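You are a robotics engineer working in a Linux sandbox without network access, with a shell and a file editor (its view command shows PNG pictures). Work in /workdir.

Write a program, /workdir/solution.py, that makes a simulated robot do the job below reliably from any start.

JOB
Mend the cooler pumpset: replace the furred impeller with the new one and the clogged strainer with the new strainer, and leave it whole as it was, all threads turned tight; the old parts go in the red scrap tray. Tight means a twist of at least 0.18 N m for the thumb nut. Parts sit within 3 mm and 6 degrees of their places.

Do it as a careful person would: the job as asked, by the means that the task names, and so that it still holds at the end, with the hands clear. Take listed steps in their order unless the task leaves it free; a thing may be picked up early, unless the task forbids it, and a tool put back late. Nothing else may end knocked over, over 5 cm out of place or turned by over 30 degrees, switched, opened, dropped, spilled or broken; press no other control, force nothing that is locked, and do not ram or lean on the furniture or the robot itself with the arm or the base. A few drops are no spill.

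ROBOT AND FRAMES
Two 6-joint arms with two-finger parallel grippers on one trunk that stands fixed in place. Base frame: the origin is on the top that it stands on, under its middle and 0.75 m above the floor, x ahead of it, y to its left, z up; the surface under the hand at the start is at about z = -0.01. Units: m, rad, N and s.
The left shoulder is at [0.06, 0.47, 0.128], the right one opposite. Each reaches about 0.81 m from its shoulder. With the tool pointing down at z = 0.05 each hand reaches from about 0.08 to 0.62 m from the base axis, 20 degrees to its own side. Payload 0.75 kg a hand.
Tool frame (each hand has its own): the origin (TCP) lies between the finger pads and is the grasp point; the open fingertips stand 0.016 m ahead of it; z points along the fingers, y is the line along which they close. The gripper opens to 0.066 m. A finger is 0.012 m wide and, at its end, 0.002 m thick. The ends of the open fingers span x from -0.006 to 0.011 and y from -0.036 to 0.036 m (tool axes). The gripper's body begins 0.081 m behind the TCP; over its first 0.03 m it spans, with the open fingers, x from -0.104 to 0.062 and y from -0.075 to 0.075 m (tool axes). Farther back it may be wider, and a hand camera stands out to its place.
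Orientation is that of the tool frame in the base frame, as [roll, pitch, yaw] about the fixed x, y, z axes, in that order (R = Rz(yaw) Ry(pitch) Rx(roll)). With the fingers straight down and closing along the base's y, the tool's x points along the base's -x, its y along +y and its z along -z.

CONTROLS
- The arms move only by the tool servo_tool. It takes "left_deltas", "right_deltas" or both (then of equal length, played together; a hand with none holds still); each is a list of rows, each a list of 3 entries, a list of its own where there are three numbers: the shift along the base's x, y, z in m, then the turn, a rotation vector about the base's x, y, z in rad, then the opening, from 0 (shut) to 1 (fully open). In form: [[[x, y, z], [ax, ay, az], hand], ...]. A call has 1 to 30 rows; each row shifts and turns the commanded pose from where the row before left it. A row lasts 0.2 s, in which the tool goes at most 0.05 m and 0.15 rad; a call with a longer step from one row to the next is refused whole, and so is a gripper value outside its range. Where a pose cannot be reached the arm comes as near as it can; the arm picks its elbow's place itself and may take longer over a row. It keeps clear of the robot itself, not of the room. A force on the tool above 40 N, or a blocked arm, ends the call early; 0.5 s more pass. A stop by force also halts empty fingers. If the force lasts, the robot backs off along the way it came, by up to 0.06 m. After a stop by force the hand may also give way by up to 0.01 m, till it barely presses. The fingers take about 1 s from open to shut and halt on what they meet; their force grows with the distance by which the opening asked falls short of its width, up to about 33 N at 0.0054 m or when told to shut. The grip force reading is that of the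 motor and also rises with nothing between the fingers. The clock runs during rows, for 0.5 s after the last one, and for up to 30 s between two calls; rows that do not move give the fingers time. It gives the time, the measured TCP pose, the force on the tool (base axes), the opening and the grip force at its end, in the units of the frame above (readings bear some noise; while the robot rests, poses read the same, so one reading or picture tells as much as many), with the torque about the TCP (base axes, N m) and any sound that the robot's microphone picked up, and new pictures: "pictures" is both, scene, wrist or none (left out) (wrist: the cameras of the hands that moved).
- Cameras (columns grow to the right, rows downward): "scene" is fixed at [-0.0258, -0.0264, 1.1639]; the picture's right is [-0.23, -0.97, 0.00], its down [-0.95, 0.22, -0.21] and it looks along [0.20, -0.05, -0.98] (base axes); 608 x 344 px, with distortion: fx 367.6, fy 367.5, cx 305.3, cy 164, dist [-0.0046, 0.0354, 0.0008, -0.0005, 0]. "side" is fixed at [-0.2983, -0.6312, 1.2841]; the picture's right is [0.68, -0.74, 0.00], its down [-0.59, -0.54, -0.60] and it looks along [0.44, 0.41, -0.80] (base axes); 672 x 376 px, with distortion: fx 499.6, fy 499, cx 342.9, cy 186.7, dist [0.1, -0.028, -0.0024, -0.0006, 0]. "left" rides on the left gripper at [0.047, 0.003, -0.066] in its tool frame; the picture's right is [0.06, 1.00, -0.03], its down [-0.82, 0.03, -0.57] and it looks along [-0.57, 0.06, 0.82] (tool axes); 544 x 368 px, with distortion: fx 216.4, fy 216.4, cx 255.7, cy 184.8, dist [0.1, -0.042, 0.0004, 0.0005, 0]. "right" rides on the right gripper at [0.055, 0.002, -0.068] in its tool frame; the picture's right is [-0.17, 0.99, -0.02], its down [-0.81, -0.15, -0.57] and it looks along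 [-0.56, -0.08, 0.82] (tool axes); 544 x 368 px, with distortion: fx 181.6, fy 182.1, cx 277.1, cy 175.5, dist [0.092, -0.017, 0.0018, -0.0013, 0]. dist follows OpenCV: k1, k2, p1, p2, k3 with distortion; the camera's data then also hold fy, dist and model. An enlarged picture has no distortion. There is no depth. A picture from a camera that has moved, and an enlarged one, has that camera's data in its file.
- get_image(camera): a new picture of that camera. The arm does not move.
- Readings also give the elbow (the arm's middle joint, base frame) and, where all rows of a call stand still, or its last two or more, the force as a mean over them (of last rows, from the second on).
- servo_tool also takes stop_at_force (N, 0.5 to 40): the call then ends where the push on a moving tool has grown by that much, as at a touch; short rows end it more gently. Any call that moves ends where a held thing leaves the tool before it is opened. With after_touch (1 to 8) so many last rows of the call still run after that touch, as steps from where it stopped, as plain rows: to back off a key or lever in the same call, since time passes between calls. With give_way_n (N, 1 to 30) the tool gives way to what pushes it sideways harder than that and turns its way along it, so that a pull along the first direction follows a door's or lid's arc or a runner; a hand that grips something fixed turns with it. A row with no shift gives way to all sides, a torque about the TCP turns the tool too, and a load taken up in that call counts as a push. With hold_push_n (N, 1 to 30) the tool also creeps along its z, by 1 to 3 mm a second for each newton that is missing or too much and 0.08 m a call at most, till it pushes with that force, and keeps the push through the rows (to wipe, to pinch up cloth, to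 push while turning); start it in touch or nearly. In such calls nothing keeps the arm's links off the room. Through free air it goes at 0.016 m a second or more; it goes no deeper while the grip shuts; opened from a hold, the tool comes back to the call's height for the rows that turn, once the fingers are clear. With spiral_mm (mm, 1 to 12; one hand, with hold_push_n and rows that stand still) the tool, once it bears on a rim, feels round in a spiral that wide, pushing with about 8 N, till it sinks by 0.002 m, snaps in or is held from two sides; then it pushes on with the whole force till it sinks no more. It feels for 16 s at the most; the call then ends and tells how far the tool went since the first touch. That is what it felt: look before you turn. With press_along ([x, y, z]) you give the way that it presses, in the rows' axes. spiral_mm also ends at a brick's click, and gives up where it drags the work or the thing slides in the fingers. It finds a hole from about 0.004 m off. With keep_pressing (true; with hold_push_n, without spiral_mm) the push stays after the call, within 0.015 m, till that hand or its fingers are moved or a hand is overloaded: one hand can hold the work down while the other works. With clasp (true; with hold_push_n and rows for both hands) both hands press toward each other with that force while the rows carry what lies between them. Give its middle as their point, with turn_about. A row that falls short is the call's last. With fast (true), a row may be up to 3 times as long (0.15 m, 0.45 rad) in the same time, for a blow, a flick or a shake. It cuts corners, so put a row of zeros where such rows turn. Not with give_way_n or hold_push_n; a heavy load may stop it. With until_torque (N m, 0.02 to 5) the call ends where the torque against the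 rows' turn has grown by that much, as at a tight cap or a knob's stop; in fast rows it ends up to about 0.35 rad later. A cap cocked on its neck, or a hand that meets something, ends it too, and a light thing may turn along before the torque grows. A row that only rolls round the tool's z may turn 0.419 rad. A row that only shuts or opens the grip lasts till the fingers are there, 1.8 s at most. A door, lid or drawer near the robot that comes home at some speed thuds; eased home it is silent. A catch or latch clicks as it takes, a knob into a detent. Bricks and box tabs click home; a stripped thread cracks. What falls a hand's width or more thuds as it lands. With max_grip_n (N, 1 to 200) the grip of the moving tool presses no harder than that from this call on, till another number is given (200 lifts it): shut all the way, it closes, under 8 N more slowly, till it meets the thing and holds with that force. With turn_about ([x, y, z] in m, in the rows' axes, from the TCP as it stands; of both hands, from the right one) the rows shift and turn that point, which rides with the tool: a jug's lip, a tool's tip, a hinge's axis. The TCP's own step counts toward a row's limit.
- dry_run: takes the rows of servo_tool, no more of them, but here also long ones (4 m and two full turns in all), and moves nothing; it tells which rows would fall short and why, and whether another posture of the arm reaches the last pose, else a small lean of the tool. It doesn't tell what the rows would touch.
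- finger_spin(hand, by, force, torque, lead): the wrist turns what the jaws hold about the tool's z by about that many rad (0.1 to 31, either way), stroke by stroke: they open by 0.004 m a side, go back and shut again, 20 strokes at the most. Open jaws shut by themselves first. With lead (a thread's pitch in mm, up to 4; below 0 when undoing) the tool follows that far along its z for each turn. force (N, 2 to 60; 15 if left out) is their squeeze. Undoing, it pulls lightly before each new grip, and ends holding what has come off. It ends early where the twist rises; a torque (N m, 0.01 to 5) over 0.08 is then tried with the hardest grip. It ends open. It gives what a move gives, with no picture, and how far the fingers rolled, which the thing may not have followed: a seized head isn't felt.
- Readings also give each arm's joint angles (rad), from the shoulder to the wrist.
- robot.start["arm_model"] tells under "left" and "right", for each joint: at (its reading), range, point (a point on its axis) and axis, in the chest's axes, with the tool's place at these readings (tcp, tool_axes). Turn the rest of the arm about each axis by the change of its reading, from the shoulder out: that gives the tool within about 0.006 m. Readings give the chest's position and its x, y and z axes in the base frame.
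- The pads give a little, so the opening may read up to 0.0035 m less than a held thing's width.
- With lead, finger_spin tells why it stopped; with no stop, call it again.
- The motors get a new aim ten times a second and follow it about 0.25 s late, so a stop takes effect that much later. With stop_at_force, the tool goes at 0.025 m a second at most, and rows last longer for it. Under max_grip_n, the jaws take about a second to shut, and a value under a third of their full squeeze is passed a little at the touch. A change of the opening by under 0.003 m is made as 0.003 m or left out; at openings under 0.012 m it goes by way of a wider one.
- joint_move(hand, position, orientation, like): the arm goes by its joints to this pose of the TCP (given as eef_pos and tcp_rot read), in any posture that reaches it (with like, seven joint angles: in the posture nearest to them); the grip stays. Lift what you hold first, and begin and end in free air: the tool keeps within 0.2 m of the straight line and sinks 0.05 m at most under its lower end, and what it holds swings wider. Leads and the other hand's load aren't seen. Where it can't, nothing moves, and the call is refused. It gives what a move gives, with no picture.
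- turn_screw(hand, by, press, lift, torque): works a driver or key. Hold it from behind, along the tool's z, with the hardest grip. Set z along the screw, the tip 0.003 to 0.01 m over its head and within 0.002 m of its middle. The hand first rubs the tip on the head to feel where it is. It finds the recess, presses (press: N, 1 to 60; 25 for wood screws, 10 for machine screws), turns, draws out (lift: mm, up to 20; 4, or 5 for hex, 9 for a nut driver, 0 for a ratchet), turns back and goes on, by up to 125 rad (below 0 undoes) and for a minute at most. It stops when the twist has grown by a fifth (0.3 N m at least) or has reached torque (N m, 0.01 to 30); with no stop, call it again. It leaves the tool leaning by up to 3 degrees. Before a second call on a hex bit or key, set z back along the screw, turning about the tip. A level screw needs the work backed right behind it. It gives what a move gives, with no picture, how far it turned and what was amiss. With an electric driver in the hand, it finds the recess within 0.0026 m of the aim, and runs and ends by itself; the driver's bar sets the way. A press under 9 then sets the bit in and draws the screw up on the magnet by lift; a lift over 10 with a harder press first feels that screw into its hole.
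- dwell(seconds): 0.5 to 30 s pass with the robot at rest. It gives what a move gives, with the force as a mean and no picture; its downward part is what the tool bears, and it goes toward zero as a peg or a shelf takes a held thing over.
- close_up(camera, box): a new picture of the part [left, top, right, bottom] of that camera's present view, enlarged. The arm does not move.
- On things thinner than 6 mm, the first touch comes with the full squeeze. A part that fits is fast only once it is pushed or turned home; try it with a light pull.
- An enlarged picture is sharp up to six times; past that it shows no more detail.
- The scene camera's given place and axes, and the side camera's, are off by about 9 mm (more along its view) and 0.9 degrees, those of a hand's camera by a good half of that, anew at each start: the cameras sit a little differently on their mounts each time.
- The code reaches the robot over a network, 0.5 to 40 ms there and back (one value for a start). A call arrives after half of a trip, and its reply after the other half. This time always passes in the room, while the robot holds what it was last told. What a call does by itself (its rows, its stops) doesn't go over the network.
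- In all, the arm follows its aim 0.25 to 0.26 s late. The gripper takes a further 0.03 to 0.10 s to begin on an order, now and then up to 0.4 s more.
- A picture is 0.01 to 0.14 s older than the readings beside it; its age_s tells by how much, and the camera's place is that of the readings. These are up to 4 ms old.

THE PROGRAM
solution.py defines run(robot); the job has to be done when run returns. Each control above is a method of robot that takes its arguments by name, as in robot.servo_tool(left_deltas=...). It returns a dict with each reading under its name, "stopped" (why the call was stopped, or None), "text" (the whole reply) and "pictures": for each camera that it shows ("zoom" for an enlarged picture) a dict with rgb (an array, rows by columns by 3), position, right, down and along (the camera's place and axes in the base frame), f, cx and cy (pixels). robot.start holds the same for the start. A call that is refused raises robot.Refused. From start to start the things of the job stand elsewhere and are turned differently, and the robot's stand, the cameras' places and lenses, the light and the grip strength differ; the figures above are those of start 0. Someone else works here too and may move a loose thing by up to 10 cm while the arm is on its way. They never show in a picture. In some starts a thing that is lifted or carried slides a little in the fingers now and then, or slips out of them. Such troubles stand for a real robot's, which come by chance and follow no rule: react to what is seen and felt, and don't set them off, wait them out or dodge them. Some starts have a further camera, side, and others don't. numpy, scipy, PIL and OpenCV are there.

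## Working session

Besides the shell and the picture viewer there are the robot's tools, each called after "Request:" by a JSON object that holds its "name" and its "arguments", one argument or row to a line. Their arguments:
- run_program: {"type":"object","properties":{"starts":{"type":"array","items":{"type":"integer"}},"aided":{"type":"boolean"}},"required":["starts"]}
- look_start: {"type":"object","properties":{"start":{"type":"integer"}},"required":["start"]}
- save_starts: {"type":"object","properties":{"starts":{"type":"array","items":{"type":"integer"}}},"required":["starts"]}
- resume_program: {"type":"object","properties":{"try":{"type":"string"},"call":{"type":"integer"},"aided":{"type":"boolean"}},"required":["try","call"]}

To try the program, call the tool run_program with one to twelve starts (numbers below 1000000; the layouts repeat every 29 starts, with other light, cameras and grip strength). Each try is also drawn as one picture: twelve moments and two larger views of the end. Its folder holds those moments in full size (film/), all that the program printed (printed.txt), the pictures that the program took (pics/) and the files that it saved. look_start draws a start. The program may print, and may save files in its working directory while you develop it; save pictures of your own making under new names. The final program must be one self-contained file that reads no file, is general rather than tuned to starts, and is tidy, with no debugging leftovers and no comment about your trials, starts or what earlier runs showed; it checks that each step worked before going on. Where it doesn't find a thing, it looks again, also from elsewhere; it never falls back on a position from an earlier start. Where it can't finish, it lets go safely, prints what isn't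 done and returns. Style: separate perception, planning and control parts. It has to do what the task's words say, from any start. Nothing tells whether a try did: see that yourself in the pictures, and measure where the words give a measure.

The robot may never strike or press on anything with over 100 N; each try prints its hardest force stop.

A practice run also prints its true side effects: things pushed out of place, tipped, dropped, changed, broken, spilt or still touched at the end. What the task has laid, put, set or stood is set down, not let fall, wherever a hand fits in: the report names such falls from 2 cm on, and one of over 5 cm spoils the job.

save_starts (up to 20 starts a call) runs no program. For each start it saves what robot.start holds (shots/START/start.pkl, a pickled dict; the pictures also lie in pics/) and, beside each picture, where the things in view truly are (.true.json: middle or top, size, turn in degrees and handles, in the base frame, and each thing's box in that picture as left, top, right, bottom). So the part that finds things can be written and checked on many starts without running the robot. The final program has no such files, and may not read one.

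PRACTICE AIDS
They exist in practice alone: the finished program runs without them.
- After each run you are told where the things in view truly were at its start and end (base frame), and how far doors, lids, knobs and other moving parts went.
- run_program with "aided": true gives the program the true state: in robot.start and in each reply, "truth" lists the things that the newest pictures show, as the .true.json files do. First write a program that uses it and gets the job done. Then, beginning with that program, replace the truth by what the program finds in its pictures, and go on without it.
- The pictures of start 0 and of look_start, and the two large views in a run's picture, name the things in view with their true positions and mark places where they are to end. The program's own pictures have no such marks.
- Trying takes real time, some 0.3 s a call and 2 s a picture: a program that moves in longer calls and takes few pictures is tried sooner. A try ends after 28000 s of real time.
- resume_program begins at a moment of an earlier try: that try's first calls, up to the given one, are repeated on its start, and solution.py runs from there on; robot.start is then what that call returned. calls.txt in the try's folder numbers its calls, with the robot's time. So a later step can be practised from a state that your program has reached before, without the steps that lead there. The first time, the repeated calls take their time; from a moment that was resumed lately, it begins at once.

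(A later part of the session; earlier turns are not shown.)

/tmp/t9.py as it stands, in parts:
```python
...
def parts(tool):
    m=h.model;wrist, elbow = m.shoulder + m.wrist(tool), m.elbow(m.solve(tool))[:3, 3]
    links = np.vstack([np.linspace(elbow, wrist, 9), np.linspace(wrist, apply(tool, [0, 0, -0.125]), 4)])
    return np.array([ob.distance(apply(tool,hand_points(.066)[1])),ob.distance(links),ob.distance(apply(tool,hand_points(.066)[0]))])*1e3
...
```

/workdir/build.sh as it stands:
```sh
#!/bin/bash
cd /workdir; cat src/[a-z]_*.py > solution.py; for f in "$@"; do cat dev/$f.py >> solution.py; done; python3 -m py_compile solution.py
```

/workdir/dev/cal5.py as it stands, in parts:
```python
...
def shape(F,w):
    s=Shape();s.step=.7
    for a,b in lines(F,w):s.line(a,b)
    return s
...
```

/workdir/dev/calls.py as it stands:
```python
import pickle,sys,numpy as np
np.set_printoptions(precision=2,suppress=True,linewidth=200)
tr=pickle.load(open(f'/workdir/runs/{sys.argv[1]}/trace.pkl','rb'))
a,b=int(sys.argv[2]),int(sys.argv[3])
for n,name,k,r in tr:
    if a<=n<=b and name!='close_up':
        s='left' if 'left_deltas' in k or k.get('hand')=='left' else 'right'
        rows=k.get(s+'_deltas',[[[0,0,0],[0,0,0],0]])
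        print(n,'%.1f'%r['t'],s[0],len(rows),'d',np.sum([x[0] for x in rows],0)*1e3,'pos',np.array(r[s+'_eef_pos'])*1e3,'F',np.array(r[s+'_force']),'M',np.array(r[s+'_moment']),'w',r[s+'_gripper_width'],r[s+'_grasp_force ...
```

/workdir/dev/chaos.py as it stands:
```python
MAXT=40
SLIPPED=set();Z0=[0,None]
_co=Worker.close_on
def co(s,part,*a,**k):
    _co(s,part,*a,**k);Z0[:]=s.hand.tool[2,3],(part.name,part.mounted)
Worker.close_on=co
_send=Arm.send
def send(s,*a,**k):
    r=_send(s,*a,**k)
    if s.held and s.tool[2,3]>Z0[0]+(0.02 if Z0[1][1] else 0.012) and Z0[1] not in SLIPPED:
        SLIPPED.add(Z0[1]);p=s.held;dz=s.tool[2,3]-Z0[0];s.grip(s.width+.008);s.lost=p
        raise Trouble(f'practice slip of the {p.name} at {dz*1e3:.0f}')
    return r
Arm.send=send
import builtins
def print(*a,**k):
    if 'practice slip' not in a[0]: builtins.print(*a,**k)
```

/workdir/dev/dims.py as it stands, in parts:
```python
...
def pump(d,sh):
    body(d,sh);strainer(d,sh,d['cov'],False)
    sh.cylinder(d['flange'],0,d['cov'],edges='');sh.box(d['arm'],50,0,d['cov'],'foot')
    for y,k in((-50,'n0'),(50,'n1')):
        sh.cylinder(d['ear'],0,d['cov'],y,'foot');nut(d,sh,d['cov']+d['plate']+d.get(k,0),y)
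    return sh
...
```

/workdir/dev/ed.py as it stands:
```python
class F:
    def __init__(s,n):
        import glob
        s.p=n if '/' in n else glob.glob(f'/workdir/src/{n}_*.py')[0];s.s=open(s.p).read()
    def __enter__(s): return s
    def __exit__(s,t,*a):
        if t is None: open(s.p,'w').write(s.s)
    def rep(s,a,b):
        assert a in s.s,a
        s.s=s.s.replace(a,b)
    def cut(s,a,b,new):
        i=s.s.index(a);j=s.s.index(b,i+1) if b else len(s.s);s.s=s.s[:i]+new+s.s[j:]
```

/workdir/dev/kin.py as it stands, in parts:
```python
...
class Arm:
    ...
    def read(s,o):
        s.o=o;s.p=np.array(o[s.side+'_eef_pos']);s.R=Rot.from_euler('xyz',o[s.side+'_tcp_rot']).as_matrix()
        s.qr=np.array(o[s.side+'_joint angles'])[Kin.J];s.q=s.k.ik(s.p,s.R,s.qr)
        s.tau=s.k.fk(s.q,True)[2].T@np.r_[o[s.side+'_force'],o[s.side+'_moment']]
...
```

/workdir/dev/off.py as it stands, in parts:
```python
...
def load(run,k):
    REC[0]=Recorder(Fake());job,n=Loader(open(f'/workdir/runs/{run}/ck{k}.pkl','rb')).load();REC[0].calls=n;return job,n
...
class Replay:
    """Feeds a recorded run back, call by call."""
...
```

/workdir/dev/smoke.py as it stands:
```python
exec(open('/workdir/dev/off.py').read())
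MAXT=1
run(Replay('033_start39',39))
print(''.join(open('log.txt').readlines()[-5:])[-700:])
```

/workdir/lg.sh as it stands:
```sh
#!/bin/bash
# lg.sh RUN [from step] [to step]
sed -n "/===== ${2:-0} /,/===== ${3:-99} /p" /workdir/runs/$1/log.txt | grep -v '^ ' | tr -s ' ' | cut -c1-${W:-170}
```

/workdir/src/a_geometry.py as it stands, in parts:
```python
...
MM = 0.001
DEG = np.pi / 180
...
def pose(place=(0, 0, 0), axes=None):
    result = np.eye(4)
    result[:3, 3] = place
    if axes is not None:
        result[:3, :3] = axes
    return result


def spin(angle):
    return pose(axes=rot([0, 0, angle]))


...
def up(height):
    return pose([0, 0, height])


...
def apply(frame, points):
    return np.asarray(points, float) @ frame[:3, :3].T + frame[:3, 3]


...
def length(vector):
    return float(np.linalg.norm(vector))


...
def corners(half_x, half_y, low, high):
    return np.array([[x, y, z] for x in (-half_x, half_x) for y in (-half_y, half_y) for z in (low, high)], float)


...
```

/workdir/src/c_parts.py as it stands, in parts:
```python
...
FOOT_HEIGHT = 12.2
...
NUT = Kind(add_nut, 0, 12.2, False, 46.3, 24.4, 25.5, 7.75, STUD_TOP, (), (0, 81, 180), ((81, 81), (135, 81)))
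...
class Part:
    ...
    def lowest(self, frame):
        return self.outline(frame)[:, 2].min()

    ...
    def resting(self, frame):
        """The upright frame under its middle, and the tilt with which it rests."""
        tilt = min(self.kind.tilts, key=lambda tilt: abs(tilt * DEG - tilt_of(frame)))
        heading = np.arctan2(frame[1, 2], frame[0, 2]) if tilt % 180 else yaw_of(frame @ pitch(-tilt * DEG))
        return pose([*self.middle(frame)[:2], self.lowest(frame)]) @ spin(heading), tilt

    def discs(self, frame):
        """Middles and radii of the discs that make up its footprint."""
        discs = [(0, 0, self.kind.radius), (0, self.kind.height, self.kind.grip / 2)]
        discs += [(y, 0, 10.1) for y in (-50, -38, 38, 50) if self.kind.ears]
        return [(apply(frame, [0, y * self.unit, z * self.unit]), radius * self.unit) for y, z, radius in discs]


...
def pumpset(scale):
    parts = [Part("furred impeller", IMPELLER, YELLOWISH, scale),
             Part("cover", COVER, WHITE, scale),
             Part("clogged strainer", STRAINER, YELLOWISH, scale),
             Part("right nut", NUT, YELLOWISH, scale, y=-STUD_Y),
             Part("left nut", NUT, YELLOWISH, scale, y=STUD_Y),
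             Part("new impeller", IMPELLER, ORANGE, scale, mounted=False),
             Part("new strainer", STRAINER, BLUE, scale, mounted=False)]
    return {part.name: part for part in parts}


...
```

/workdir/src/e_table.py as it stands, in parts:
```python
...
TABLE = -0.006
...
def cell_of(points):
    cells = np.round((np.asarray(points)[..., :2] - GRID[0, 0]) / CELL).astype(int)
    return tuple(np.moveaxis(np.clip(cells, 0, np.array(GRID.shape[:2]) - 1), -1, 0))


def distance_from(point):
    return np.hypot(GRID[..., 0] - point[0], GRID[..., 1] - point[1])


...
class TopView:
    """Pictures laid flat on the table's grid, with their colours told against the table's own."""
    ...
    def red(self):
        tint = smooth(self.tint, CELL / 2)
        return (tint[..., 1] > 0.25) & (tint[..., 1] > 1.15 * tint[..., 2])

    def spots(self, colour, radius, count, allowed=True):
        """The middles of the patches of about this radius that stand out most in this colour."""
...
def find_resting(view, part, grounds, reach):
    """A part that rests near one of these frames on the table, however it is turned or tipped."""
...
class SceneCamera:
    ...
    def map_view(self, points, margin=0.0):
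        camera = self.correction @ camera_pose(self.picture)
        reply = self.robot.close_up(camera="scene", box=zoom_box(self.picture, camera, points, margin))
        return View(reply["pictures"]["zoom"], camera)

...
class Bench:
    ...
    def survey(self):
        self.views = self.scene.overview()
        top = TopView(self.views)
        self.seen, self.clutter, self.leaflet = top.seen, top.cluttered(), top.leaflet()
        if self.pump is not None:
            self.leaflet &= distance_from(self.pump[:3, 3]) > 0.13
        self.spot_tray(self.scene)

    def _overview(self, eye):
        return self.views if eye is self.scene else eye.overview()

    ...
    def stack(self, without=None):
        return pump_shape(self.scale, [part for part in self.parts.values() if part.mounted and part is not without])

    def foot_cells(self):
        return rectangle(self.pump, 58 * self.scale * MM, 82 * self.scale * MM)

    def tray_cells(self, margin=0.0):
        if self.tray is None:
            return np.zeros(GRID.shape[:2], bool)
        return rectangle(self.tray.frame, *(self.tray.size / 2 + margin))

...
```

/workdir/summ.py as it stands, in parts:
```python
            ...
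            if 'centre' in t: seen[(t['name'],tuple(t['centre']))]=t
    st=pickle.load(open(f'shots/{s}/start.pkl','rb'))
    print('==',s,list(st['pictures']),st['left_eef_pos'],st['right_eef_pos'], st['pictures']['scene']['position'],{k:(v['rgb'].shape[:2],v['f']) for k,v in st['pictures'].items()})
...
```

```bash
cd /workdir && grep -n '!!\|=====' runs/035_start4/log.txt | head -40; python3 dev/calls.py 035_start4 245 275 q | cut -c1-170; cat /tmp/t4.py
```

```text
1:[0 0] ===== 0 look over the bench
13:[32 55] ===== 1 take off the right nut
50:[111 175]    !! servo_tool ['heard: thud, thud']
51:[111 175] !! TROUBLE practice slip of the right nut at 28 ['remove_nut', 'unscrew', 'draw_off', 'glide', 'send']
53:[124 217] ===== 2 take off the left nut
84:[191 321] !! TROUBLE practice slip of the left nut at 28 ['remove_nut', 'unscrew', 'draw_off', 'glide', 'send']
85:[194 324]    !! servo_tool ['heard: thud']
87:[204 364] ===== 3 scrap the clogged strainer
98:[240 406]    !! servo_tool ['heard: thud']
99:[240 406] !! TROUBLE practice slip of the clogged strainer at 21 ['carry_out', 'take_off', 'part_from_cover', 'shove', 'send']
129:[451 647] !! TROUBLE the clogged strainer is not where it was ['move', 'carry_out', 'pick_up', 'approach', 'watch_loose']
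132:[464 673] !! TROUBLE the clogged strainer is not where it was ['move', 'carry_out', 'pick_up', 'approach', 'watch_loose']
135:[477 699] !! TROUBLE the clogged strainer is not where it was ['move', 'carry_out', 'pick_up', 'approach', 'watch_loose']
138:[490 722] !! TROUBLE the clogged strainer is not where it was ['move', 'carry_out', 'pick_up', 'approach', 'watch_loose']
141:[504 748] !! TROUBLE the clogged strainer is not where it was ['move', 'carry_out', 'pick_up', 'approach', 'watch_loose']
245 411.7 r 7 d [ 0.79  1.58 33.02] pos [285.  -64.8 227.1] F [ -6.7 -14.2  -8.3] M [ 0.3  -0.05  0.05] w 0.0634 0.0 q [1.107, 0.333, 1.124, -0.099, 1.632, 0.993]
246 413.6 r 3 d [0. 0. 0.] pos [284.8 -65.3 227.1] F [-3.9 -7.  -5.1] M [ 0.18 -0.18  0.01] w 0.0634 0.1 q [1.107, 0.333, 1.124, -0.099, 1.634, 0.993]
247 417.0 r 12 d [ -8.42 -26.96  28.5 ] pos [278.4 -84.9 244.6] F [ 8.3 16.4  7. ] M [ 0.01 -0.11 -0.04] w 0.0634 0.0 q [1.052, 0.304, 1.107, 0.005, 1.731, -0.005]
249 425.3 r 16 d [ 1.86 -1.33  1.06] pos [280.  -89.2 246.4] F [ 7.5 12.7  4.3] M [-0.17  0.23  0.04] w 0.0634 0.0 q [1.049, 0.297, 1.112, -0.005, 1.738, 1.395]
251 436.3 r 29 d [ -1.05   5.73 -12.41] pos [276.6 -84.6 244.7] F [4.6 5.9 7. ] M [-0.27  0.22 -0.01] w 0.0634 0.0 q [1.052, 0.298, 1.114, 0.012, 1.728, -1.4]
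253 446.5 r 27 d [  16.28 -435.34   30.53] pos [ 289.3 -522.3  278.8] F [-8.3  3.2 -6.3] M [0.09 0.3  0.01] w 0.0634 0.1 q [-0.225, -0.393, 1.794, 0.002, 1.745, -0.227]
262 455.7 r 30 d [ 69.27 306.72   1.06] pos [ 364.2 -214.6  275.8] F [7.8 5.4 6.9] M [-0.12  0.29  0.  ] w 0.0634 0.1 q [0.698, 0.14, 1.234, 0.002, 1.758, -2.306]
263 456.4 r 1 d [0. 0. 0.] pos [ 364.2 -214.6  275.5] F [7.3 5.3 6.9] M [-0.12  0.29 -0.03] w 0.0634 0.0 q [0.698, 0.14, 1.234, 0.002, 1.756, -2.307]
270 462.2 r 17 d [ 2.18  2.23 -6.44] pos [ 364.8 -212.4  269. ] F [7.8 5.6 7.7] M [-0.13  0.25  0.05] w 0.0634 0.1 q [0.703, 0.15, 1.244, -0.003, 1.747, -0.796]
exec(open('/workdir/dev/off.py').read())
run,k,name,where=sys.argv[1],int(sys.argv[2]),sys.argv[3],sys.argv[4]
job,n=load(run,k);REC[0].robot=Replay(run,None,n);b=job.bench;job.survey();p=b.parts[name]
if not p.mounted: b.spot_part(b.scene,p)
H=b.heights(p);im=cv2.applyColorMap(np.clip(np.sqrt(H/0.3)*255,0,255).astype(np.uint8),cv2.COLORMAP_VIRIDIS);im[~b.seen]//=3
for hs,col in((job.hands,(255,255,255)),(job.hands[:1],(0,0,255)),(job.hands[1:],(0,255,0))):
    P=job.places(p,'table',hs)[::8];print([(q.frame[:2,3].round(2).tolist(),round(q.cost,1)) for q in P])
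    for q in P: c=cell_of(q.frame[:3,3]);cv2.circle(im,(int(c[1]),int(c[0])),3,col,1)
im=cv2.resize(im[::-1,::-1],None,fx=2,fy=2,interpolation=0);cv2.imwrite('/tmp/h.png',im)
cv2.imwrite('/tmp/o.png',b.views[0].rgb[...,::-1])
t=time.time();c=job.plan(p,where,10);print(c.hand.side,c.cost,np.arctan2(c.grasp[2,0],-c.grasp[2,2])/DEG,c.target.where,c.target.frame[:2,3],time.time()-t)
```

```bash
cd /workdir && ./build.sh debug trace && cat > /tmp/t5.py <<'EOF'
exec(open('/workdir/dev/off.py').read())
run='035_start4'
job,n=load(run,3);REC[0].robot=Replay(run,None,253);b=job.bench
p=b.parts['clogged strainer'];p.mounted=False
b.survey()
top=TopView(b.views,0.5*p.kind.height*p.unit)
allowed = ~b.leaflet & (distance_from(b.pump[:3, 3]) > 0.05)
allowed &= ~(top.red() & b.tray_cells(0.015))
match=np.clip(top.tint@p.colour,0,1.2)*allowed
print(top.spots(p.colour,p.kind.radius*p.unit,6,allowed), b.pump[:3,3])
im=np.hstack([np.clip(top.tint[...,0]*128+128,0,255),np.clip(match*200,0,255),b.clutter*255]).astype(np.uint8)
cv2.imwrite('/tmp/h.png',np.vstack([cv2.cvtColor(im[::-1,::-1],cv2.COLOR_GRAY2BGR),cv2.resize(np.hstack([v.rgb[...,::-1] for v in b.views[::-1]]),(im.shape[1],360))]))
EOF
python3 -W ignore /tmp/t5.py
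```

```text
[array([ 0.17, -0.09, -0.01]), array([ 0.35, -0.44, -0.01]), array([ 0.26, -0.01, -0.01]), array([ 0.27, -0.14, -0.01]), array([ 0.56,  0.63, -0.01]), array([ 0.18, -0.34, -0.01])] [ 0.29 -0.07  0.13]
```

View /tmp/h.png

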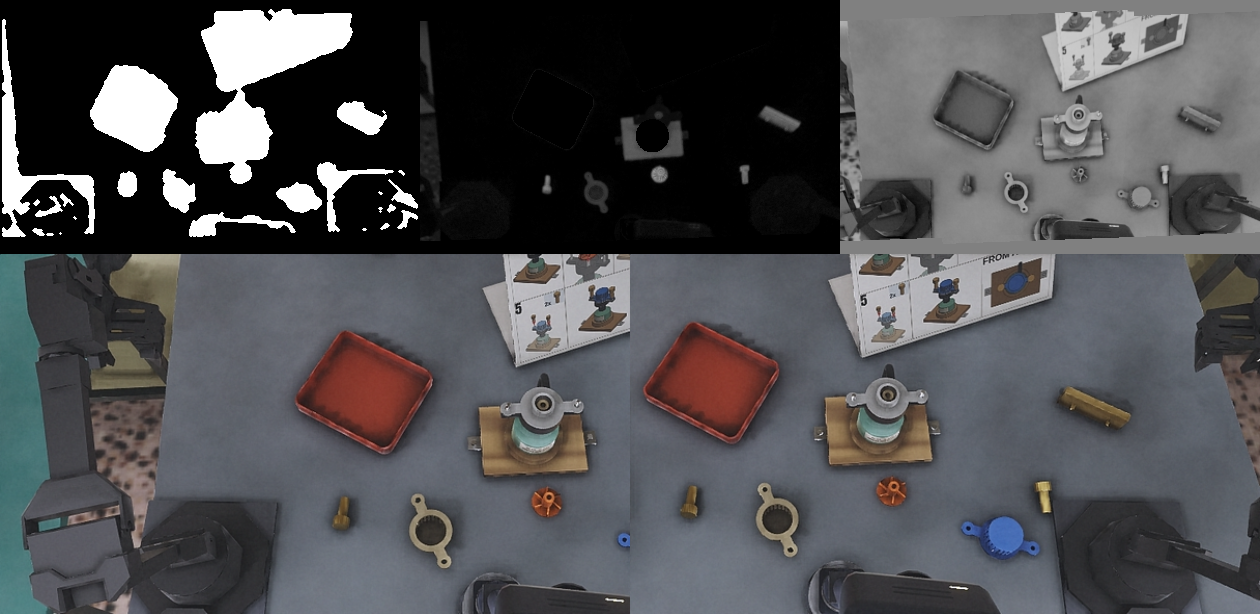

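```bash
cd /workdir && PYTHONPATH=dev python3 - <<'EOF'
from ed import F
with F('e') as f:
    f.cut("    def spot_part(self, eye, part):", "    def stack(self", '''    def likely_places(self, eye, part, others):
        """Where a part's colour shows and, for a nut, which is coloured like the pump's foot, round the pump."""
        top = TopView(self._overview(eye), 0.5 * part.kind.height * part.unit)
        allowed = ~self.leaflet & (distance_from(self.pump[:3, 3]) > 0.05) & ~(top.red() & self.tray_cells(0.015))
        for middle, radius in (disc for other in others for disc in other.discs(other.frame)):
            allowed &= distance_from(middle) > radius + 0.01
        places = top.spots(part.colour, part.kind.radius * part.unit, 10, allowed)
        if part.kind is NUT:
            places += [apply(self.pump @ spin(turn * DEG), [0, 0.07 * self.scale, 0]) for turn in range(0, 360, 36)]
        return places

    def spot_part(self, eye, part):
        others = [other for other in self.parts.values() if other is not part and other.frame is not None]
        twins = [other.middle(other.frame) for other in others if other.kind is part.kind]
        places, ground = self.likely_places(eye, part, others), np.eye(4)
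        if part.frame is not None:
            ground = part.resting(part.frame)[0]
            places.insert(0, ground[:3, 3])
        for place in map(self.ground_under, places):
            view = eye.map_view(corners(part.extent, part.extent, 0, 0.04) + place, 0.025)
            view.obstacles.append((self.stack(), self.pump))
            fit = find_resting(view, part, [pose(place, ground[:3, :3])], 0.025)
            middle = part.middle(fit.frame)
            if fit.support > 0.58 and fit.count > 70 and all(length((middle - twin)[:2]) > 0.02 for twin in twins):
                part.frame = up(self.ground_under(middle)[2] - part.lowest(fit.frame)) @ fit.frame
                return True
        return False

    def ground_under(self, point):
        return np.r_[point[:2], TABLE + FOOT_HEIGHT * self.scale * MM * self.foot_cells()[cell_of(point)]]

''')
EOF
grep -n "spot_part" dev/*.py | head; cat dev/debug.py | head -120
```

```text
dev/trace.py:45:hook(Bench,'spot_part',lambda s,r,e,p:f'{p.name} {r} {sups()} {np.r_[p.frame[:3,3]*1e3,tilt_of(p.frame)/DEG] if p.frame is not None else None}')
import pickle, time, zlib
np.set_printoptions(precision=2,suppress=True,linewidth=200)
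def fmt(g): return np.r_[g[:3]*1e3,g[3:]/DEG]
NPIC=[0]
def dump(view,items,text):
    im=view.rgb.copy()
    for k,(sh,T) in enumerate(items):
        for p in view.outline(sh,T)[1]:
            x,y=np.round(p).astype(int);im[y,x]=[(0,255,0),(255,0,255),(0,255,255)][k%3]
    NPIC[0]+=1;cv2.putText(im,f'{NPIC[0]} {text}',(3,14),0,.45,(255,255,0));cv2.imwrite(f'v{NPIC[0]:03d}.png',im[...,::-1])
def extra(o): return [l for l in o['text'].split('\n') if not l.startswith(('left_','right_','chest','t:','right joints allow','left joints allow'))]
class Recorder:
    def __init__(s,robot,calls=0): s.robot=robot;s.start=robot.start;s.Refused=robot.Refused;s.calls=calls;s.truth=robot.start.get('truth',[]);s.trace=[];s.t=0
    def __getattr__(s,name):
        f=getattr(s.robot,name)
        def call(**k):
            r=f(**k);s.calls+=1;s.t=r.get('t',s.t)
            if r.get('pictures'): s.pic=list(r['pictures'].values())[0];s.truth=r.get('truth',[])
            s.trace.append((s.calls,name,k,{a:b for a,b in r.items() if a not in('pictures','truth')}))
            if name!='close_up':
                e=[l for l in extra(r) if l and not l.startswith('stops so far')]
                if e: log('   !!',name,[l[:230] for l in e])
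            return r
        return call
```

```bash
cd /workdir && python3 - <<'EOF'
import pickle
plan={0:[('right nut',True),('new impeller',False)],1:[('left nut',True),('cover',False)],3:[('right nut',True),('new strainer',False)],
4:[('clogged strainer',True),('left nut',False)],6:[('furred impeller',True),('right nut',False)],7:[('left nut',True),('cover',True)],
2:[('furred impeller',True),('left nut',True)],5:[('clogged strainer',True),('right nut',True)]}
tab={}
for s,e in plan.items():
    st=pickle.load(open(f'shots/{s}/start.pkl','rb'));tab[round(st['pictures']['scene']['f']+st['pictures']['left']['f'],1)]=e
src=open('dev/chaos.py').read()
if 'EVENTS' not in src:
    src=src.replace("and Z0[1] not in SLIPPED:","and Z0[1] not in SLIPPED and Z0[1] in EVENTS[round(s.robot.start['pictures']['scene']['f']+s.robot.start['pictures']['left']['f'],1)]:")+"EVENTS={}\n"
import re
src=re.sub(r"EVENTS=\{.*\}\n",f"EVENTS={tab!r}\n",src).replace('MAXT=40','MAXT=12')
open('dev/chaos.py','w').write(src);print(tab)
EOF
./build.sh debug trace; python3 -W ignore dev/smoke.py 2>&1 | tail -4 | cut -c1-200; ./build.sh debug trace chaos; cat dev/trace.py | head -70 | cut -c1-220
```

```text
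{584.0: [('right nut', True), ('new impeller', False)], 650.1: [('left nut', True), ('cover', False)], 585.3: [('right nut', True), ('new strainer', False)], 693.6: [('clogged strainer', True), ('left nut', False)], 474.7: [('furred impeller', True), ('right nut', False)], 631.1: [('left nut', True), ('cover', True)], 612.8: [('furred impeller', True), ('left nut', True)], 489.0: [('clogged strainer', True), ('right nut', True)]}
ValueError: 696 is not in list

[695 974] cpu 88.772346434

# development harness: logging, overlays, checkpoints
import traceback,sys,os
cv2.setNumThreads(1)
LOG=open('log.txt','w');REC=[None];VIEWS=[]
def log(*a): print(f'[{REC[0].calls} {REC[0].t:.0f}]',*a,file=LOG,flush=True)
def flush_views(keep=0):
    while len(VIEWS)>keep:
        v=VIEWS.pop(0);im=v.rgb.copy();txt=v.tag
        for k,(sc,px) in enumerate(v.best.values()):
            for x,y in np.round(px).astype(int):
                if 0<=x<im.shape[1] and 0<=y<im.shape[0]:im[y,x]=[(0,255,0),(255,0,255),(0,255,255)][k%3]
            txt+=' %.2f'%sc[1]
        cv2.putText(im,f'{v.n} {txt}',(3,14),0,.45,(255,255,0));cv2.imwrite(f'v{v.n:04d}.jpg',im[...,::-1],[1,92])
_vi=View.__init__
def vi(s,*a,**k):
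    _vi(s,*a,**k);s.n=REC[0].calls;s.best={};s.tag='/'.join([f.name for f in traceback.extract_stack() if f.name not in('vi','_close_up','view','map_view','w','<lambda>','<listcomp>')][-3:]);flush_views();VIEWS.append(s)
View.__init__=vi
_refine=refine
def refine(view,shape,*a,**k):
    f=_refine(view,shape,*a,**k)
    if f.count and f.score()>view.best.get(id(shape),[(-1,)])[0][0]: view.best[id(shape)]=((f.score(),f.support),view.outline(shape,f.frame)[1])
    return f
def sups(): return ' '.join('%.2f'%b[0][1] for b in VIEWS[-1].best.values()) if VIEWS else ''
def hook(cls,name,after):
    f=getattr(cls,name)
    def w(s,*a,**k):
        r=f(s,*a,**k);log(name,after(s,r,*a,**k));return r
    setattr(cls,name,w)
def rel(s):
    h=s.hand;T=inverse(h.pump@h.held.seat())@h.tool@h.hold;n=h.held.kind.symmetry
    return f'rel {T[:3,3]*1e3} tilt {T[:2,2]/DEG} yaw {wrap(yaw_of(T)/DEG,360/n) if n else 0:.1f}' if length(T[:3,3])<.08 else ''
hook(Worker,'watch_held',lambda s,r,*a:f'{sups()} hold {s.hand.hold[:3,3]*1e3} {s.hand.hold[:2,2]/DEG} {rel(s)}')
hook(Worker,'watch_mounted',lambda s,r,p,*a:f'{sups()} rise {p.rise:.2f} {fmt(offset(s.hand.pump@p.seat(p.rise),r))} tool {apply(inverse(r),s.hand.tool[:3,3])*1e3} {(inverse(s.hand.pump)@s.hand.tool)[:2,2]/DEG} w {s.hand
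hook(Worker,'watch_loose',lambda s,r,p,f,*a:f'{sups()} {fmt(gap(f,r))} map {p.frame[:3,3]*1e3}')
hook(View,'brightness',lambda s,r,p:f'{r:.0f} n {s.shows(p).sum()}')
hook(Arm,'shove',lambda s,r,*a:f'{r} z {s.tool[2,3]*1e3:.1f} F {s.force}')
Arm.doubt=0.
hook(Worker,'gauge_scale',lambda s,r:f'{s.bench.scale:.4f} -> {r:.4f}')
hook(Worker,'close_on',lambda s,r,p,*a:f'{s.hand.width*1e3:.1f} of {p.kind.grip*p.unit*1e3:.1f} hold {s.hand.hold[:3,3]*1e3} {s.hand.hold[:2,2]/DEG}')
hook(Hand,'register',lambda s,r,*a:f'{s.side} {s.shift*1e3} {rotvec(s.droop)/DEG}')
hook(Hand,'calibrate',lambda s,r:f'{sups()} {s.mount[:3,3]*1e3}')
hook(Arm,'feed',lambda s,r,g,*a,**k:f'left {r*1e3:.1f} F {s.force} err {fmt(s.error(g))}')
hook(Arm,'heave',lambda s,r,*a,**k:f'left {r*1e3:.1f} F {s.force} wound {s.wound*1e3}')
hook(Arm,'roll',lambda s,r,*a,**k:f'{s.angles[5]:.3f} cmd {s.command[5]:.3f} twist {s.effort[5]:.2f} {r}')
hook(Bench,'spot_part',lambda s,r,e,p:f'{p.name} {r} {sups()} {np.r_[p.frame[:3,3]*1e3,tilt_of(p.frame)/DEG] if p.frame is not None else None}')
hook(Job,'plan',lambda s,r,p,w,n:f'{p.name} {r.hand.side} {"PUSH "*r.pushed}cost {r.cost:.1f} slant {np.arctan2(r.grasp[2,0],-r.grasp[2,2])/DEG:.0f} to {r.target.where} {r.target.frame[:2,3]} yaw {yaw_of(r.target.frame@r
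class Saver(pickle.Pickler):
    def persistent_id(s,o): return 'robot' if isinstance(o,Recorder) else None
class Loader(pickle.Unpickler):
    def persistent_load(s,p): return REC[0]
    def find_class(s,m,n): return globals()[n] if m==__name__ else super().find_class(m,n)
Kind.__reduce_ex__=lambda s,p:(kind_named,(s.build.__name__[4:].upper(),))
def kind_named(n): return globals()[n]
View.__getstate__=lambda s:dict(camera=s.camera)
def checkpoint(job,k):
    import types
    m=types.ModuleType(__name__);vars(m).update(globals());sys.modules[__name__]=m
    Saver(open(f'ck{k}.pkl','wb')).dump((job,REC[0].calls))
NT=[0]
def ti(s,m):
    Exception.__init__(s,m);log('!! TROUBLE',m,[f.name for f in traceback.extract_stack() if f.name!='w'][-6:-1]);NT[0]+=1
    if NT[0]>MAXT: raise RuntimeError('too many troubles')
Trouble.__init__=ti
MAXT=6
RESUME=None
def run(robot):
    REC[0]=robot=Recorder(robot);first=0
    if RESUME: first=RESUME[1];job,robot.calls=Loader(open(f'/workdir/runs/{RESUME[0]}/ck{first}.pkl','rb')).load()
    else: job=Job(robot)
    try:
```

Request:
{"name": "run_program", "arguments": {
  "starts": [0,1,2,3,4,5,6,7],
  "aided": true
}}

```text
start 0: the program ran to its end; ended at 1252 s after 938 calls; force stops 0; side effects: none; picture: runs/036_start0/film.png
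truly, at the start (base frame, m): new impeller middle [0.13, -0.067, 0.005], turned 19.0 degrees; pump cover middle [0.289, -0.012, 0.128], turned -96.0 degrees; new strainer middle [0.333, -0.266, 0.007], turned 109.0 degrees; thumb nut middle [0.294, 0.038, 0.15], turned -96.0 degrees; thumb nut middle [0.284, -0.062, 0.153], turned 13.0 degrees; clogged strainer middle [0.289, -0.012, 0.14], turned -96.0 degrees; red scrap tray top [0.348, 0.278, -0.005], turned -93.0 degrees; cooler pumpset leaflet middle [0.596, -0.303, 0.122], turned -96.0 degrees; red scrap tray middle [0.348, 0.278, 0.006], turned -93.0 degrees; peg block middle [0.186, -0.381, 0.012], turned -91.0 degrees
truly, at the end (base frame, m): new impeller middle [0.288, -0.012, 0.117], turned 83.0 degrees; pump cover middle [0.289, -0.012, 0.128], turned -95.0 degrees; new strainer middle [0.289, -0.011, 0.14], turned 84.0 degrees; thumb nut middle [0.294, 0.038, 0.15], turned -77.0 degrees; thumb nut middle [0.284, -0.062, 0.15], turned 33.0 degrees; furred impeller middle [0.386, 0.331, 0.01], turned 178.0 degrees; clogged strainer middle [0.336, 0.265, 0.012], turned -53.0 degrees; red scrap tray top [0.348, 0.278, -0.005], turned -93.0 degrees; peg block middle [0.186, -0.381, 0.012], turned -91.0 degrees; red scrap tray middle [0.348, 0.278, 0.006], turned -93.0 degrees; cooler pumpset leaflet middle [0.596, -0.303, 0.122], turned -96.0 degrees
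ALL DONE

start 1: the program ran to its end; ended at 1391 s after 1010 calls; force stops 0; side effects: none; picture: runs/036_start1/film.png
truly, at the start (base frame, m): new impeller middle [0.251, -0.337, 0.008], turned 153.0 degrees; pump cover middle [0.338, -0.091, 0.126], turned -85.0 degrees; new strainer middle [0.457, -0.371, 0.01], turned 160.0 degrees; thumb nut middle [0.333, -0.043, 0.147], turned -85.0 degrees; thumb nut middle [0.342, -0.139, 0.149], turned -44.0 degrees; clogged strainer middle [0.338, -0.091, 0.137], turned -85.0 degrees; red scrap tray top [0.197, 0.176, -0.002], turned -86.0 degrees; peg block middle [0.303, -0.511, 0.015], turned -117.0 degrees
truly, at the end (base frame, m): new impeller middle [0.337, -0.091, 0.115], turned 34.0 degrees; pump cover middle [0.338, -0.091, 0.126], turned -85.0 degrees; new strainer middle [0.338, -0.091, 0.137], turned -85.0 degrees; thumb nut middle [0.333, -0.043, 0.147], turned 71.0 degrees; thumb nut middle [0.342, -0.139, 0.147], turned -149.0 degrees; furred impeller middle [0.238, 0.138, 0.012], turned 138.0 degrees; clogged strainer middle [0.187, 0.19, 0.014], turned 55.0 degrees; red scrap tray top [0.197, 0.176, -0.002], turned -86.0 degrees; peg block middle [0.303, -0.511, 0.015], turned -117.0 degrees
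ALL DONE

start 2: the program ran to its end; ended at 1393 s after 999 calls; force stops 0; side effects: none; picture: runs/036_start2/film.png
truly, at the start (base frame, m): new impeller middle [0.197, -0.135, 0.005], turned -90.0 degrees; pump cover middle [0.326, 0.003, 0.124], turned -86.0 degrees; new strainer middle [0.324, -0.233, 0.007], turned 114.0 degrees; thumb nut middle [0.322, 0.052, 0.147], turned -28.0 degrees; thumb nut middle [0.329, -0.046, 0.145], turned -86.0 degrees; clogged strainer middle [0.326, 0.003, 0.136], turned -86.0 degrees; red scrap tray top [0.333, 0.223, -0.005], turned -94.0 degrees; red scrap tray middle [0.333, 0.223, 0.006], turned -94.0 degrees; peg block middle [0.24, -0.383, 0.003], turned -123.0 degrees; cooler pumpset leaflet middle [0.593, -0.338, 0.125], turned -99.0 degrees
truly, at the end (base frame, m): new impeller middle [0.326, 0.003, 0.113], turned -24.0 degrees; pump cover middle [0.326, 0.004, 0.124], turned -85.0 degrees; new strainer middle [0.326, 0.004, 0.136], turned 95.0 degrees; thumb nut middle [0.322, 0.052, 0.146], turned 75.0 degrees; thumb nut middle [0.329, -0.046, 0.146], turned -20.0 degrees; furred impeller middle [0.372, 0.283, 0.009], turned 178.0 degrees; clogged strainer middle [0.322, 0.208, 0.011], turned 125.0 degrees; red scrap tray top [0.333, 0.223, -0.005], turned -94.0 degrees; peg block middle [0.24, -0.383, 0.003], turned -123.0 degrees; red scrap tray middle [0.333, 0.223, 0.006], turned -94.0 degrees; cooler pumpset leaflet middle [0.593, -0.338, 0.125], turned -99.0 degrees
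ALL DONE

start 3: the program ran to its end; ended at 1264 s after 947 calls; force stops 0; side effects: none; picture: runs/036_start3/film.png
truly, at the start (base frame, m): new impeller middle [0.085, -0.213, 0.006], turned 70.0 degrees; pump cover middle [0.227, -0.025, 0.128], turned -85.0 degrees; new strainer middle [0.287, -0.231, 0.008], turned -51.0 degrees; thumb nut middle [0.222, 0.025, 0.15], turned -85.0 degrees; thumb nut middle [0.231, -0.075, 0.15], turned -85.0 degrees; clogged strainer middle [0.227, -0.025, 0.14], turned -85.0 degrees; red scrap tray top [0.268, 0.305, -0.005], turned -43.0 degrees; cooler pumpset leaflet middle [0.556, -0.135, 0.118], turned -80.0 degrees; red scrap tray middle [0.268, 0.305, 0.007], turned -43.0 degrees; peg block middle [0.269, -0.414, 0.004], turned -62.0 degrees
truly, at the end (base frame, m): new impeller middle [0.227, -0.025, 0.117], turned 157.0 degrees; pump cover middle [0.227, -0.025, 0.128], turned -85.0 degrees; new strainer middle [0.226, -0.025, 0.14], turned 95.0 degrees; thumb nut middle [0.222, 0.025, 0.15], turned -9.0 degrees; thumb nut middle [0.231, -0.075, 0.15], turned 170.0 degrees; furred impeller middle [0.22, 0.315, 0.01], turned 4.0 degrees; clogged strainer middle [0.29, 0.299, 0.012], turned 99.0 degrees; red scrap tray top [0.268, 0.305, -0.005], turned -43.0 degrees; peg block middle [0.269, -0.414, 0.004], turned -62.0 degrees; red scrap tray middle [0.268, 0.305, 0.007], turned -43.0 degrees
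ALL DONE

start 4: the program ran to its end; ended at 2116 s after 1868 calls; force stops 0; side effects: wp strainer old was dropped, not set down; picture: runs/036_start4/film.png
truly, at the start (base frame, m): new impeller middle [0.177, -0.091, 0.012], turned -132.0 degrees; pump cover middle [0.289, -0.069, 0.144], turned -86.0 degrees; new strainer middle [0.1, -0.269, 0.014], turned -107.0 degrees; thumb nut middle [0.285, -0.015, 0.17], turned 90.0 degrees; thumb nut middle [0.293, -0.123, 0.168], turned -86.0 degrees; clogged strainer middle [0.289, -0.069, 0.157], turned -86.0 degrees; red scrap tray top [0.37, 0.226, 0.0], turned -118.0 degrees; peg block middle [0.324, -0.446, 0.019], turned -117.0 degrees; cooler pumpset leaflet middle [0.583, -0.198, 0.119], turned -70.0 degrees; red scrap tray middle [0.37, 0.226, 0.011], turned -118.0 degrees
truly, at the end (base frame, m): new impeller middle [0.181, -0.093, 0.012], turned -133.0 degrees; pump cover middle [0.29, -0.07, 0.144], turned -86.0 degrees; new strainer middle [0.1, -0.269, 0.014], turned -107.0 degrees; thumb nut middle [0.37, -0.293, 0.021], turned -84.0 degrees; thumb nut middle [0.26, -0.256, 0.021], turned 55.0 degrees; furred impeller middle [0.289, -0.069, 0.132], turned -86.0 degrees; clogged strainer middle [-0.051, -0.119, 0.026], turned -3.0 degrees; red scrap tray top [0.37, 0.226, 0.0], turned -118.0 degrees; peg block middle [0.324, -0.446, 0.019], turned -117.0 degrees; red scrap tray middle [0.37, 0.226, 0.011], turned -118.0 degrees
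Trying to scrap the clogged strainer: the clogged strainer is out of reach.
Trying to scrap the clogged strainer: the clogged strainer is out of reach.
Trying to scrap the clogged strainer: the clogged strainer is out of reach.
Trying to scrap the clogged strainer: the clogged strainer is out of reach.
Trying to scrap the clogged strainer: the clogged strainer is out of reach.
GAVE UP 3

start 5: the program ran to its end; ended at 1276 s after 973 calls; force stops 0; side effects: none; picture: runs/036_start5/film.png
truly, at the start (base frame, m): new impeller middle [0.132, -0.076, 0.008], turned 109.0 degrees; pump cover middle [0.333, 0.021, 0.141], turned -89.0 degrees; new strainer middle [0.34, -0.209, 0.01], turned -144.0 degrees; thumb nut middle [0.333, 0.075, 0.166], turned -101.0 degrees; thumb nut middle [0.334, -0.034, 0.166], turned -58.0 degrees; clogged strainer middle [0.333, 0.021, 0.154], turned -89.0 degrees; red scrap tray top [0.467, 0.234, -0.004], turned -62.0 degrees; peg block middle [0.222, -0.35, 0.006], turned -79.0 degrees; red scrap tray middle [0.467, 0.234, 0.007], turned -62.0 degrees
truly, at the end (base frame, m): new impeller middle [0.333, 0.02, 0.129], turned 90.0 degrees; pump cover middle [0.332, 0.021, 0.141], turned -89.0 degrees; new strainer middle [0.334, 0.021, 0.154], turned 90.0 degrees; thumb nut middle [0.333, 0.075, 0.165], turned 96.0 degrees; thumb nut middle [0.334, -0.034, 0.165], turned -93.0 degrees; furred impeller middle [0.415, 0.264, 0.012], turned -154.0 degrees; clogged strainer middle [0.481, 0.23, 0.014], turned 96.0 degrees; red scrap tray top [0.468, 0.234, -0.004], turned -62.0 degrees; peg block middle [0.222, -0.35, 0.006], turned -79.0 degrees; red scrap tray middle [0.468, 0.234, 0.007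], turned -62.0 degrees; cooler pumpset leaflet middle [0.633, -0.305, 0.126], turned -85.0 degrees
Trying to fit the new impeller: the new impeller is not where it was.
Trying to put the left nut on: the left nut is not where it was.
ALL DONE

start 6: the program ran to its end; ended at 1313 s after 955 calls; force stops 0; side effects: none; picture: runs/036_start6/film.png
truly, at the start (base frame, m): new impeller middle [0.236, -0.241, 0.014], turned 133.0 degrees; pump cover middle [0.275, -0.035, 0.147], turned -87.0 degrees; new strainer middle [0.352, -0.273, 0.016], turned -48.0 degrees; thumb nut middle [0.272, 0.02, 0.172], turned -87.0 degrees; thumb nut middle [0.279, -0.089, 0.172], turned -87.0 degrees; clogged strainer middle [0.275, -0.035, 0.16], turned -87.0 degrees; red scrap tray top [0.406, 0.256, 0.002], turned -109.0 degrees; cooler pumpset leaflet middle [0.585, -0.234, 0.129], turned -82.0 degrees; peg block middle [0.254, -0.371, 0.012], turned -52.0 degrees; red scrap tray middle [0.406, 0.256, 0.013], turned -109.0 degrees
truly, at the end (base frame, m): new impeller middle [0.275, -0.034, 0.135], turned 155.0 degrees; pump cover middle [0.276, -0.034, 0.147], turned -87.0 degrees; new strainer middle [0.276, -0.034, 0.161], turned -87.0 degrees; thumb nut middle [0.272, 0.02, 0.172], turned 17.0 degrees; thumb nut middle [0.279, -0.089, 0.172], turned -34.0 degrees; furred impeller middle [0.446, 0.302, 0.018], turned -155.0 degrees; clogged strainer middle [0.389, 0.245, 0.02], turned 109.0 degrees; red scrap tray top [0.407, 0.256, 0.002], turned -109.0 degrees; peg block middle [0.254, -0.371, 0.012], turned -52.0 degrees; red scrap tray middle [0.407, 0.256, 0.013], turned -109.0 degrees
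Trying to put the right nut on: the right nut is not where it was.
Trying to put the right nut on: the right hand met something.
ALL DONE

start 7: the program ran to its end; ended at 1288 s after 934 calls; force stops 4, the hardest at 40 N; side effects: none; picture: runs/036_start7/film.png
truly, at the start (base frame, m): new impeller middle [0.337, -0.232, 0.005], turned -178.0 degrees; pump cover middle [0.329, -0.028, 0.131], turned -96.0 degrees; new strainer middle [0.214, -0.142, 0.007], turned 22.0 degrees; thumb nut middle [0.334, 0.024, 0.154], turned -96.0 degrees; thumb nut middle [0.324, -0.079, 0.154], turned -96.0 degrees; clogged strainer middle [0.329, -0.028, 0.144], turned -96.0 degrees; red scrap tray top [0.202, 0.235, -0.006], turned -110.0 degrees; red scrap tray middle [0.202, 0.235, 0.006], turned -110.0 degrees; cooler pumpset leaflet middle [0.587, -0.246, 0.122], turned -98.0 degrees; peg block middle [0.228, -0.449, 0.003], turned -142.0 degrees
truly, at the end (base frame, m): new impeller middle [0.329, -0.028, 0.12], turned -96.0 degrees; pump cover middle [0.329, -0.027, 0.131], turned -97.0 degrees; new strainer middle [0.329, -0.027, 0.144], turned -97.0 degrees; thumb nut middle [0.334, 0.024, 0.154], turned -171.0 degrees; thumb nut middle [0.324, -0.079, 0.154], turned 64.0 degrees; furred impeller middle [0.155, 0.206, 0.01], turned 111.0 degrees; clogged strainer middle [0.216, 0.245, 0.012], turned 105.0 degrees; red scrap tray top [0.202, 0.234, -0.006], turned -110.0 degrees; peg block middle [0.228, -0.449, 0.003], turned -142.0 degrees; red scrap tray middle [0.202, 0.234, 0.006], turned -110.0 degrees; cooler pumpset leaflet middle [0.587, -0.246, 0.122], turned -98.0 degrees
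Trying to take off the right nut: the right nut slipped from the fingers.
ALL DONE
```

```bash
cd /workdir; grep -H '!!' runs/036_*/log.txt | sed 's/runs\/036_start//; s/\/log.txt//' | cut -c1-175
```

```text
0:[109 166] !! TROUBLE practice slip of the right nut at 28 ['remove_nut', 'unscrew', 'draw_off', 'glide', 'send']
0:[441 624] !! TROUBLE practice slip of the new impeller at 18 ['move', 'carry_out', 'pick_up', 'glide', 'send']
1:[228 340]    !! servo_tool ['heard: thud, thud']
1:[228 340] !! TROUBLE practice slip of the left nut at 21 ['unscrew', 'draw_off', 'pull_up', 'feed', 'send']
1:[486 692] !! TROUBLE practice slip of the cover at 19 ['move', 'carry_out', 'pick_up', 'glide', 'send']
2:[227 358]    !! servo_tool ['heard: thud']
2:[227 358] !! TROUBLE practice slip of the left nut at 24 ['remove_nut', 'unscrew', 'draw_off', 'glide', 'send']
2:[368 555] !! TROUBLE practice slip of the furred impeller at 33 ['take_off', 'draw_off', 'pull_up', 'heave', 'send']
3:[97 158] !! TROUBLE practice slip of the right nut at 25 ['remove_nut', 'unscrew', 'draw_off', 'glide', 'send']
3:[562 786] !! TROUBLE practice slip of the new strainer at 19 ['move', 'carry_out', 'pick_up', 'glide', 'send']
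4:[249 378]    !! servo_tool ['heard: thud']
4:[249 378] !! TROUBLE practice slip of the clogged strainer at 24 ['take_off', 'draw_off', 'pull_up', 'feed', 'send']
4:[599 796] !! TROUBLE the clogged strainer is out of reach ['run', 'attempt', 'scrap', 'move', 'plan']
4:[914 1126] !! TROUBLE the clogged strainer is out of reach ['run', 'attempt', 'scrap', 'move', 'plan']
4:[1229 1450] !! TROUBLE the clogged strainer is out of reach ['run', 'attempt', 'scrap', 'move', 'plan']
4:[1543 1786] !! TROUBLE the clogged strainer is out of reach ['run', 'attempt', 'scrap', 'move', 'plan']
4:[1864 2112] !! TROUBLE the clogged strainer is out of reach ['run', 'attempt', 'scrap', 'move', 'plan']
5:[99 152] !! TROUBLE practice slip of the right nut at 27 ['remove_nut', 'unscrew', 'draw_off', 'glide', 'send']
5:[259 389] !! TROUBLE practice slip of the clogged strainer at 20 ['carry_out', 'take_off', 'part_from_cover', 'shove', 'send']
5:[430 608] !! TROUBLE the new impeller is not where it was ['move', 'carry_out', 'pick_up', 'approach', 'watch_loose']
5:[794 1058] !! TROUBLE the left nut is not where it was ['move', 'carry_out', 'pick_up', 'approach', 'watch_loose']
6:[352 506] !! TROUBLE practice slip of the furred impeller at 34 ['take_off', 'draw_off', 'pull_up', 'heave', 'send']
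6:[563 756] !! TROUBLE practice slip of the right nut at 20 ['move', 'carry_out', 'pick_up', 'glide', 'send']
6:[577 782]    !! servo_tool ['heard: thud']
6:[579 782] !! TROUBLE the right nut is not where it was ['move', 'carry_out', 'pick_up', 'approach', 'watch_loose']
6:[599 827] !! TROUBLE the right hand met something ['move', 'carry_out', 'pick_up', 'settle', 'inch']
7:[97 161]    !! servo_tool ['heard: thud', 'stopped in row 9 (right hand): the held thing left the tool; the commanded pose is now the measured one']
7:[97 161] !! TROUBLE the right nut slipped from the fingers ['set_down', 'travel', 'glide', 'send', 'send']
7:[173 304] !! TROUBLE practice slip of the left nut at 29 ['remove_nut', 'unscrew', 'draw_off', 'glide', 'send']
7:[288 464] !! TROUBLE practice slip of the cover at 23 ['take_off', 'draw_off', 'pull_up', 'feed', 'send']
7:[363 568]    !! servo_tool ['stopped in row 3 (left hand): the force on the tool passed its limit at 40 N (the readings are from after the stop); the commanded pose is now t
7:[367 572]    !! servo_tool ['stopped in row 3 (left hand): the force on the tool passed its limit at 40 N (the readings are from after the stop); the commanded pose is now t
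7:[370 576]    !! servo_tool ['stopped in row 3 (left hand): the force on the tool passed its limit at 40 N (the readings are from after the stop); the commanded pose is now t
7:[444 659]    !! servo_tool ['stopped in row 3 (right hand): the force on the tool passed its limit at 40 N (the readings are from after the stop); the commanded pose is now 
```

```bash
cd /workdir && W=170 ./lg.sh 036_start6 548 680 | grep -v "^\S* \S* \(feed\|roll\)" | head -60; echo; W=170 ./lg.sh 036_start5 420 445; W=170 ./lg.sh 036_start5 785 810; W=170 ./lg.sh 036_start7 90 125
```

```text
(no output)
```

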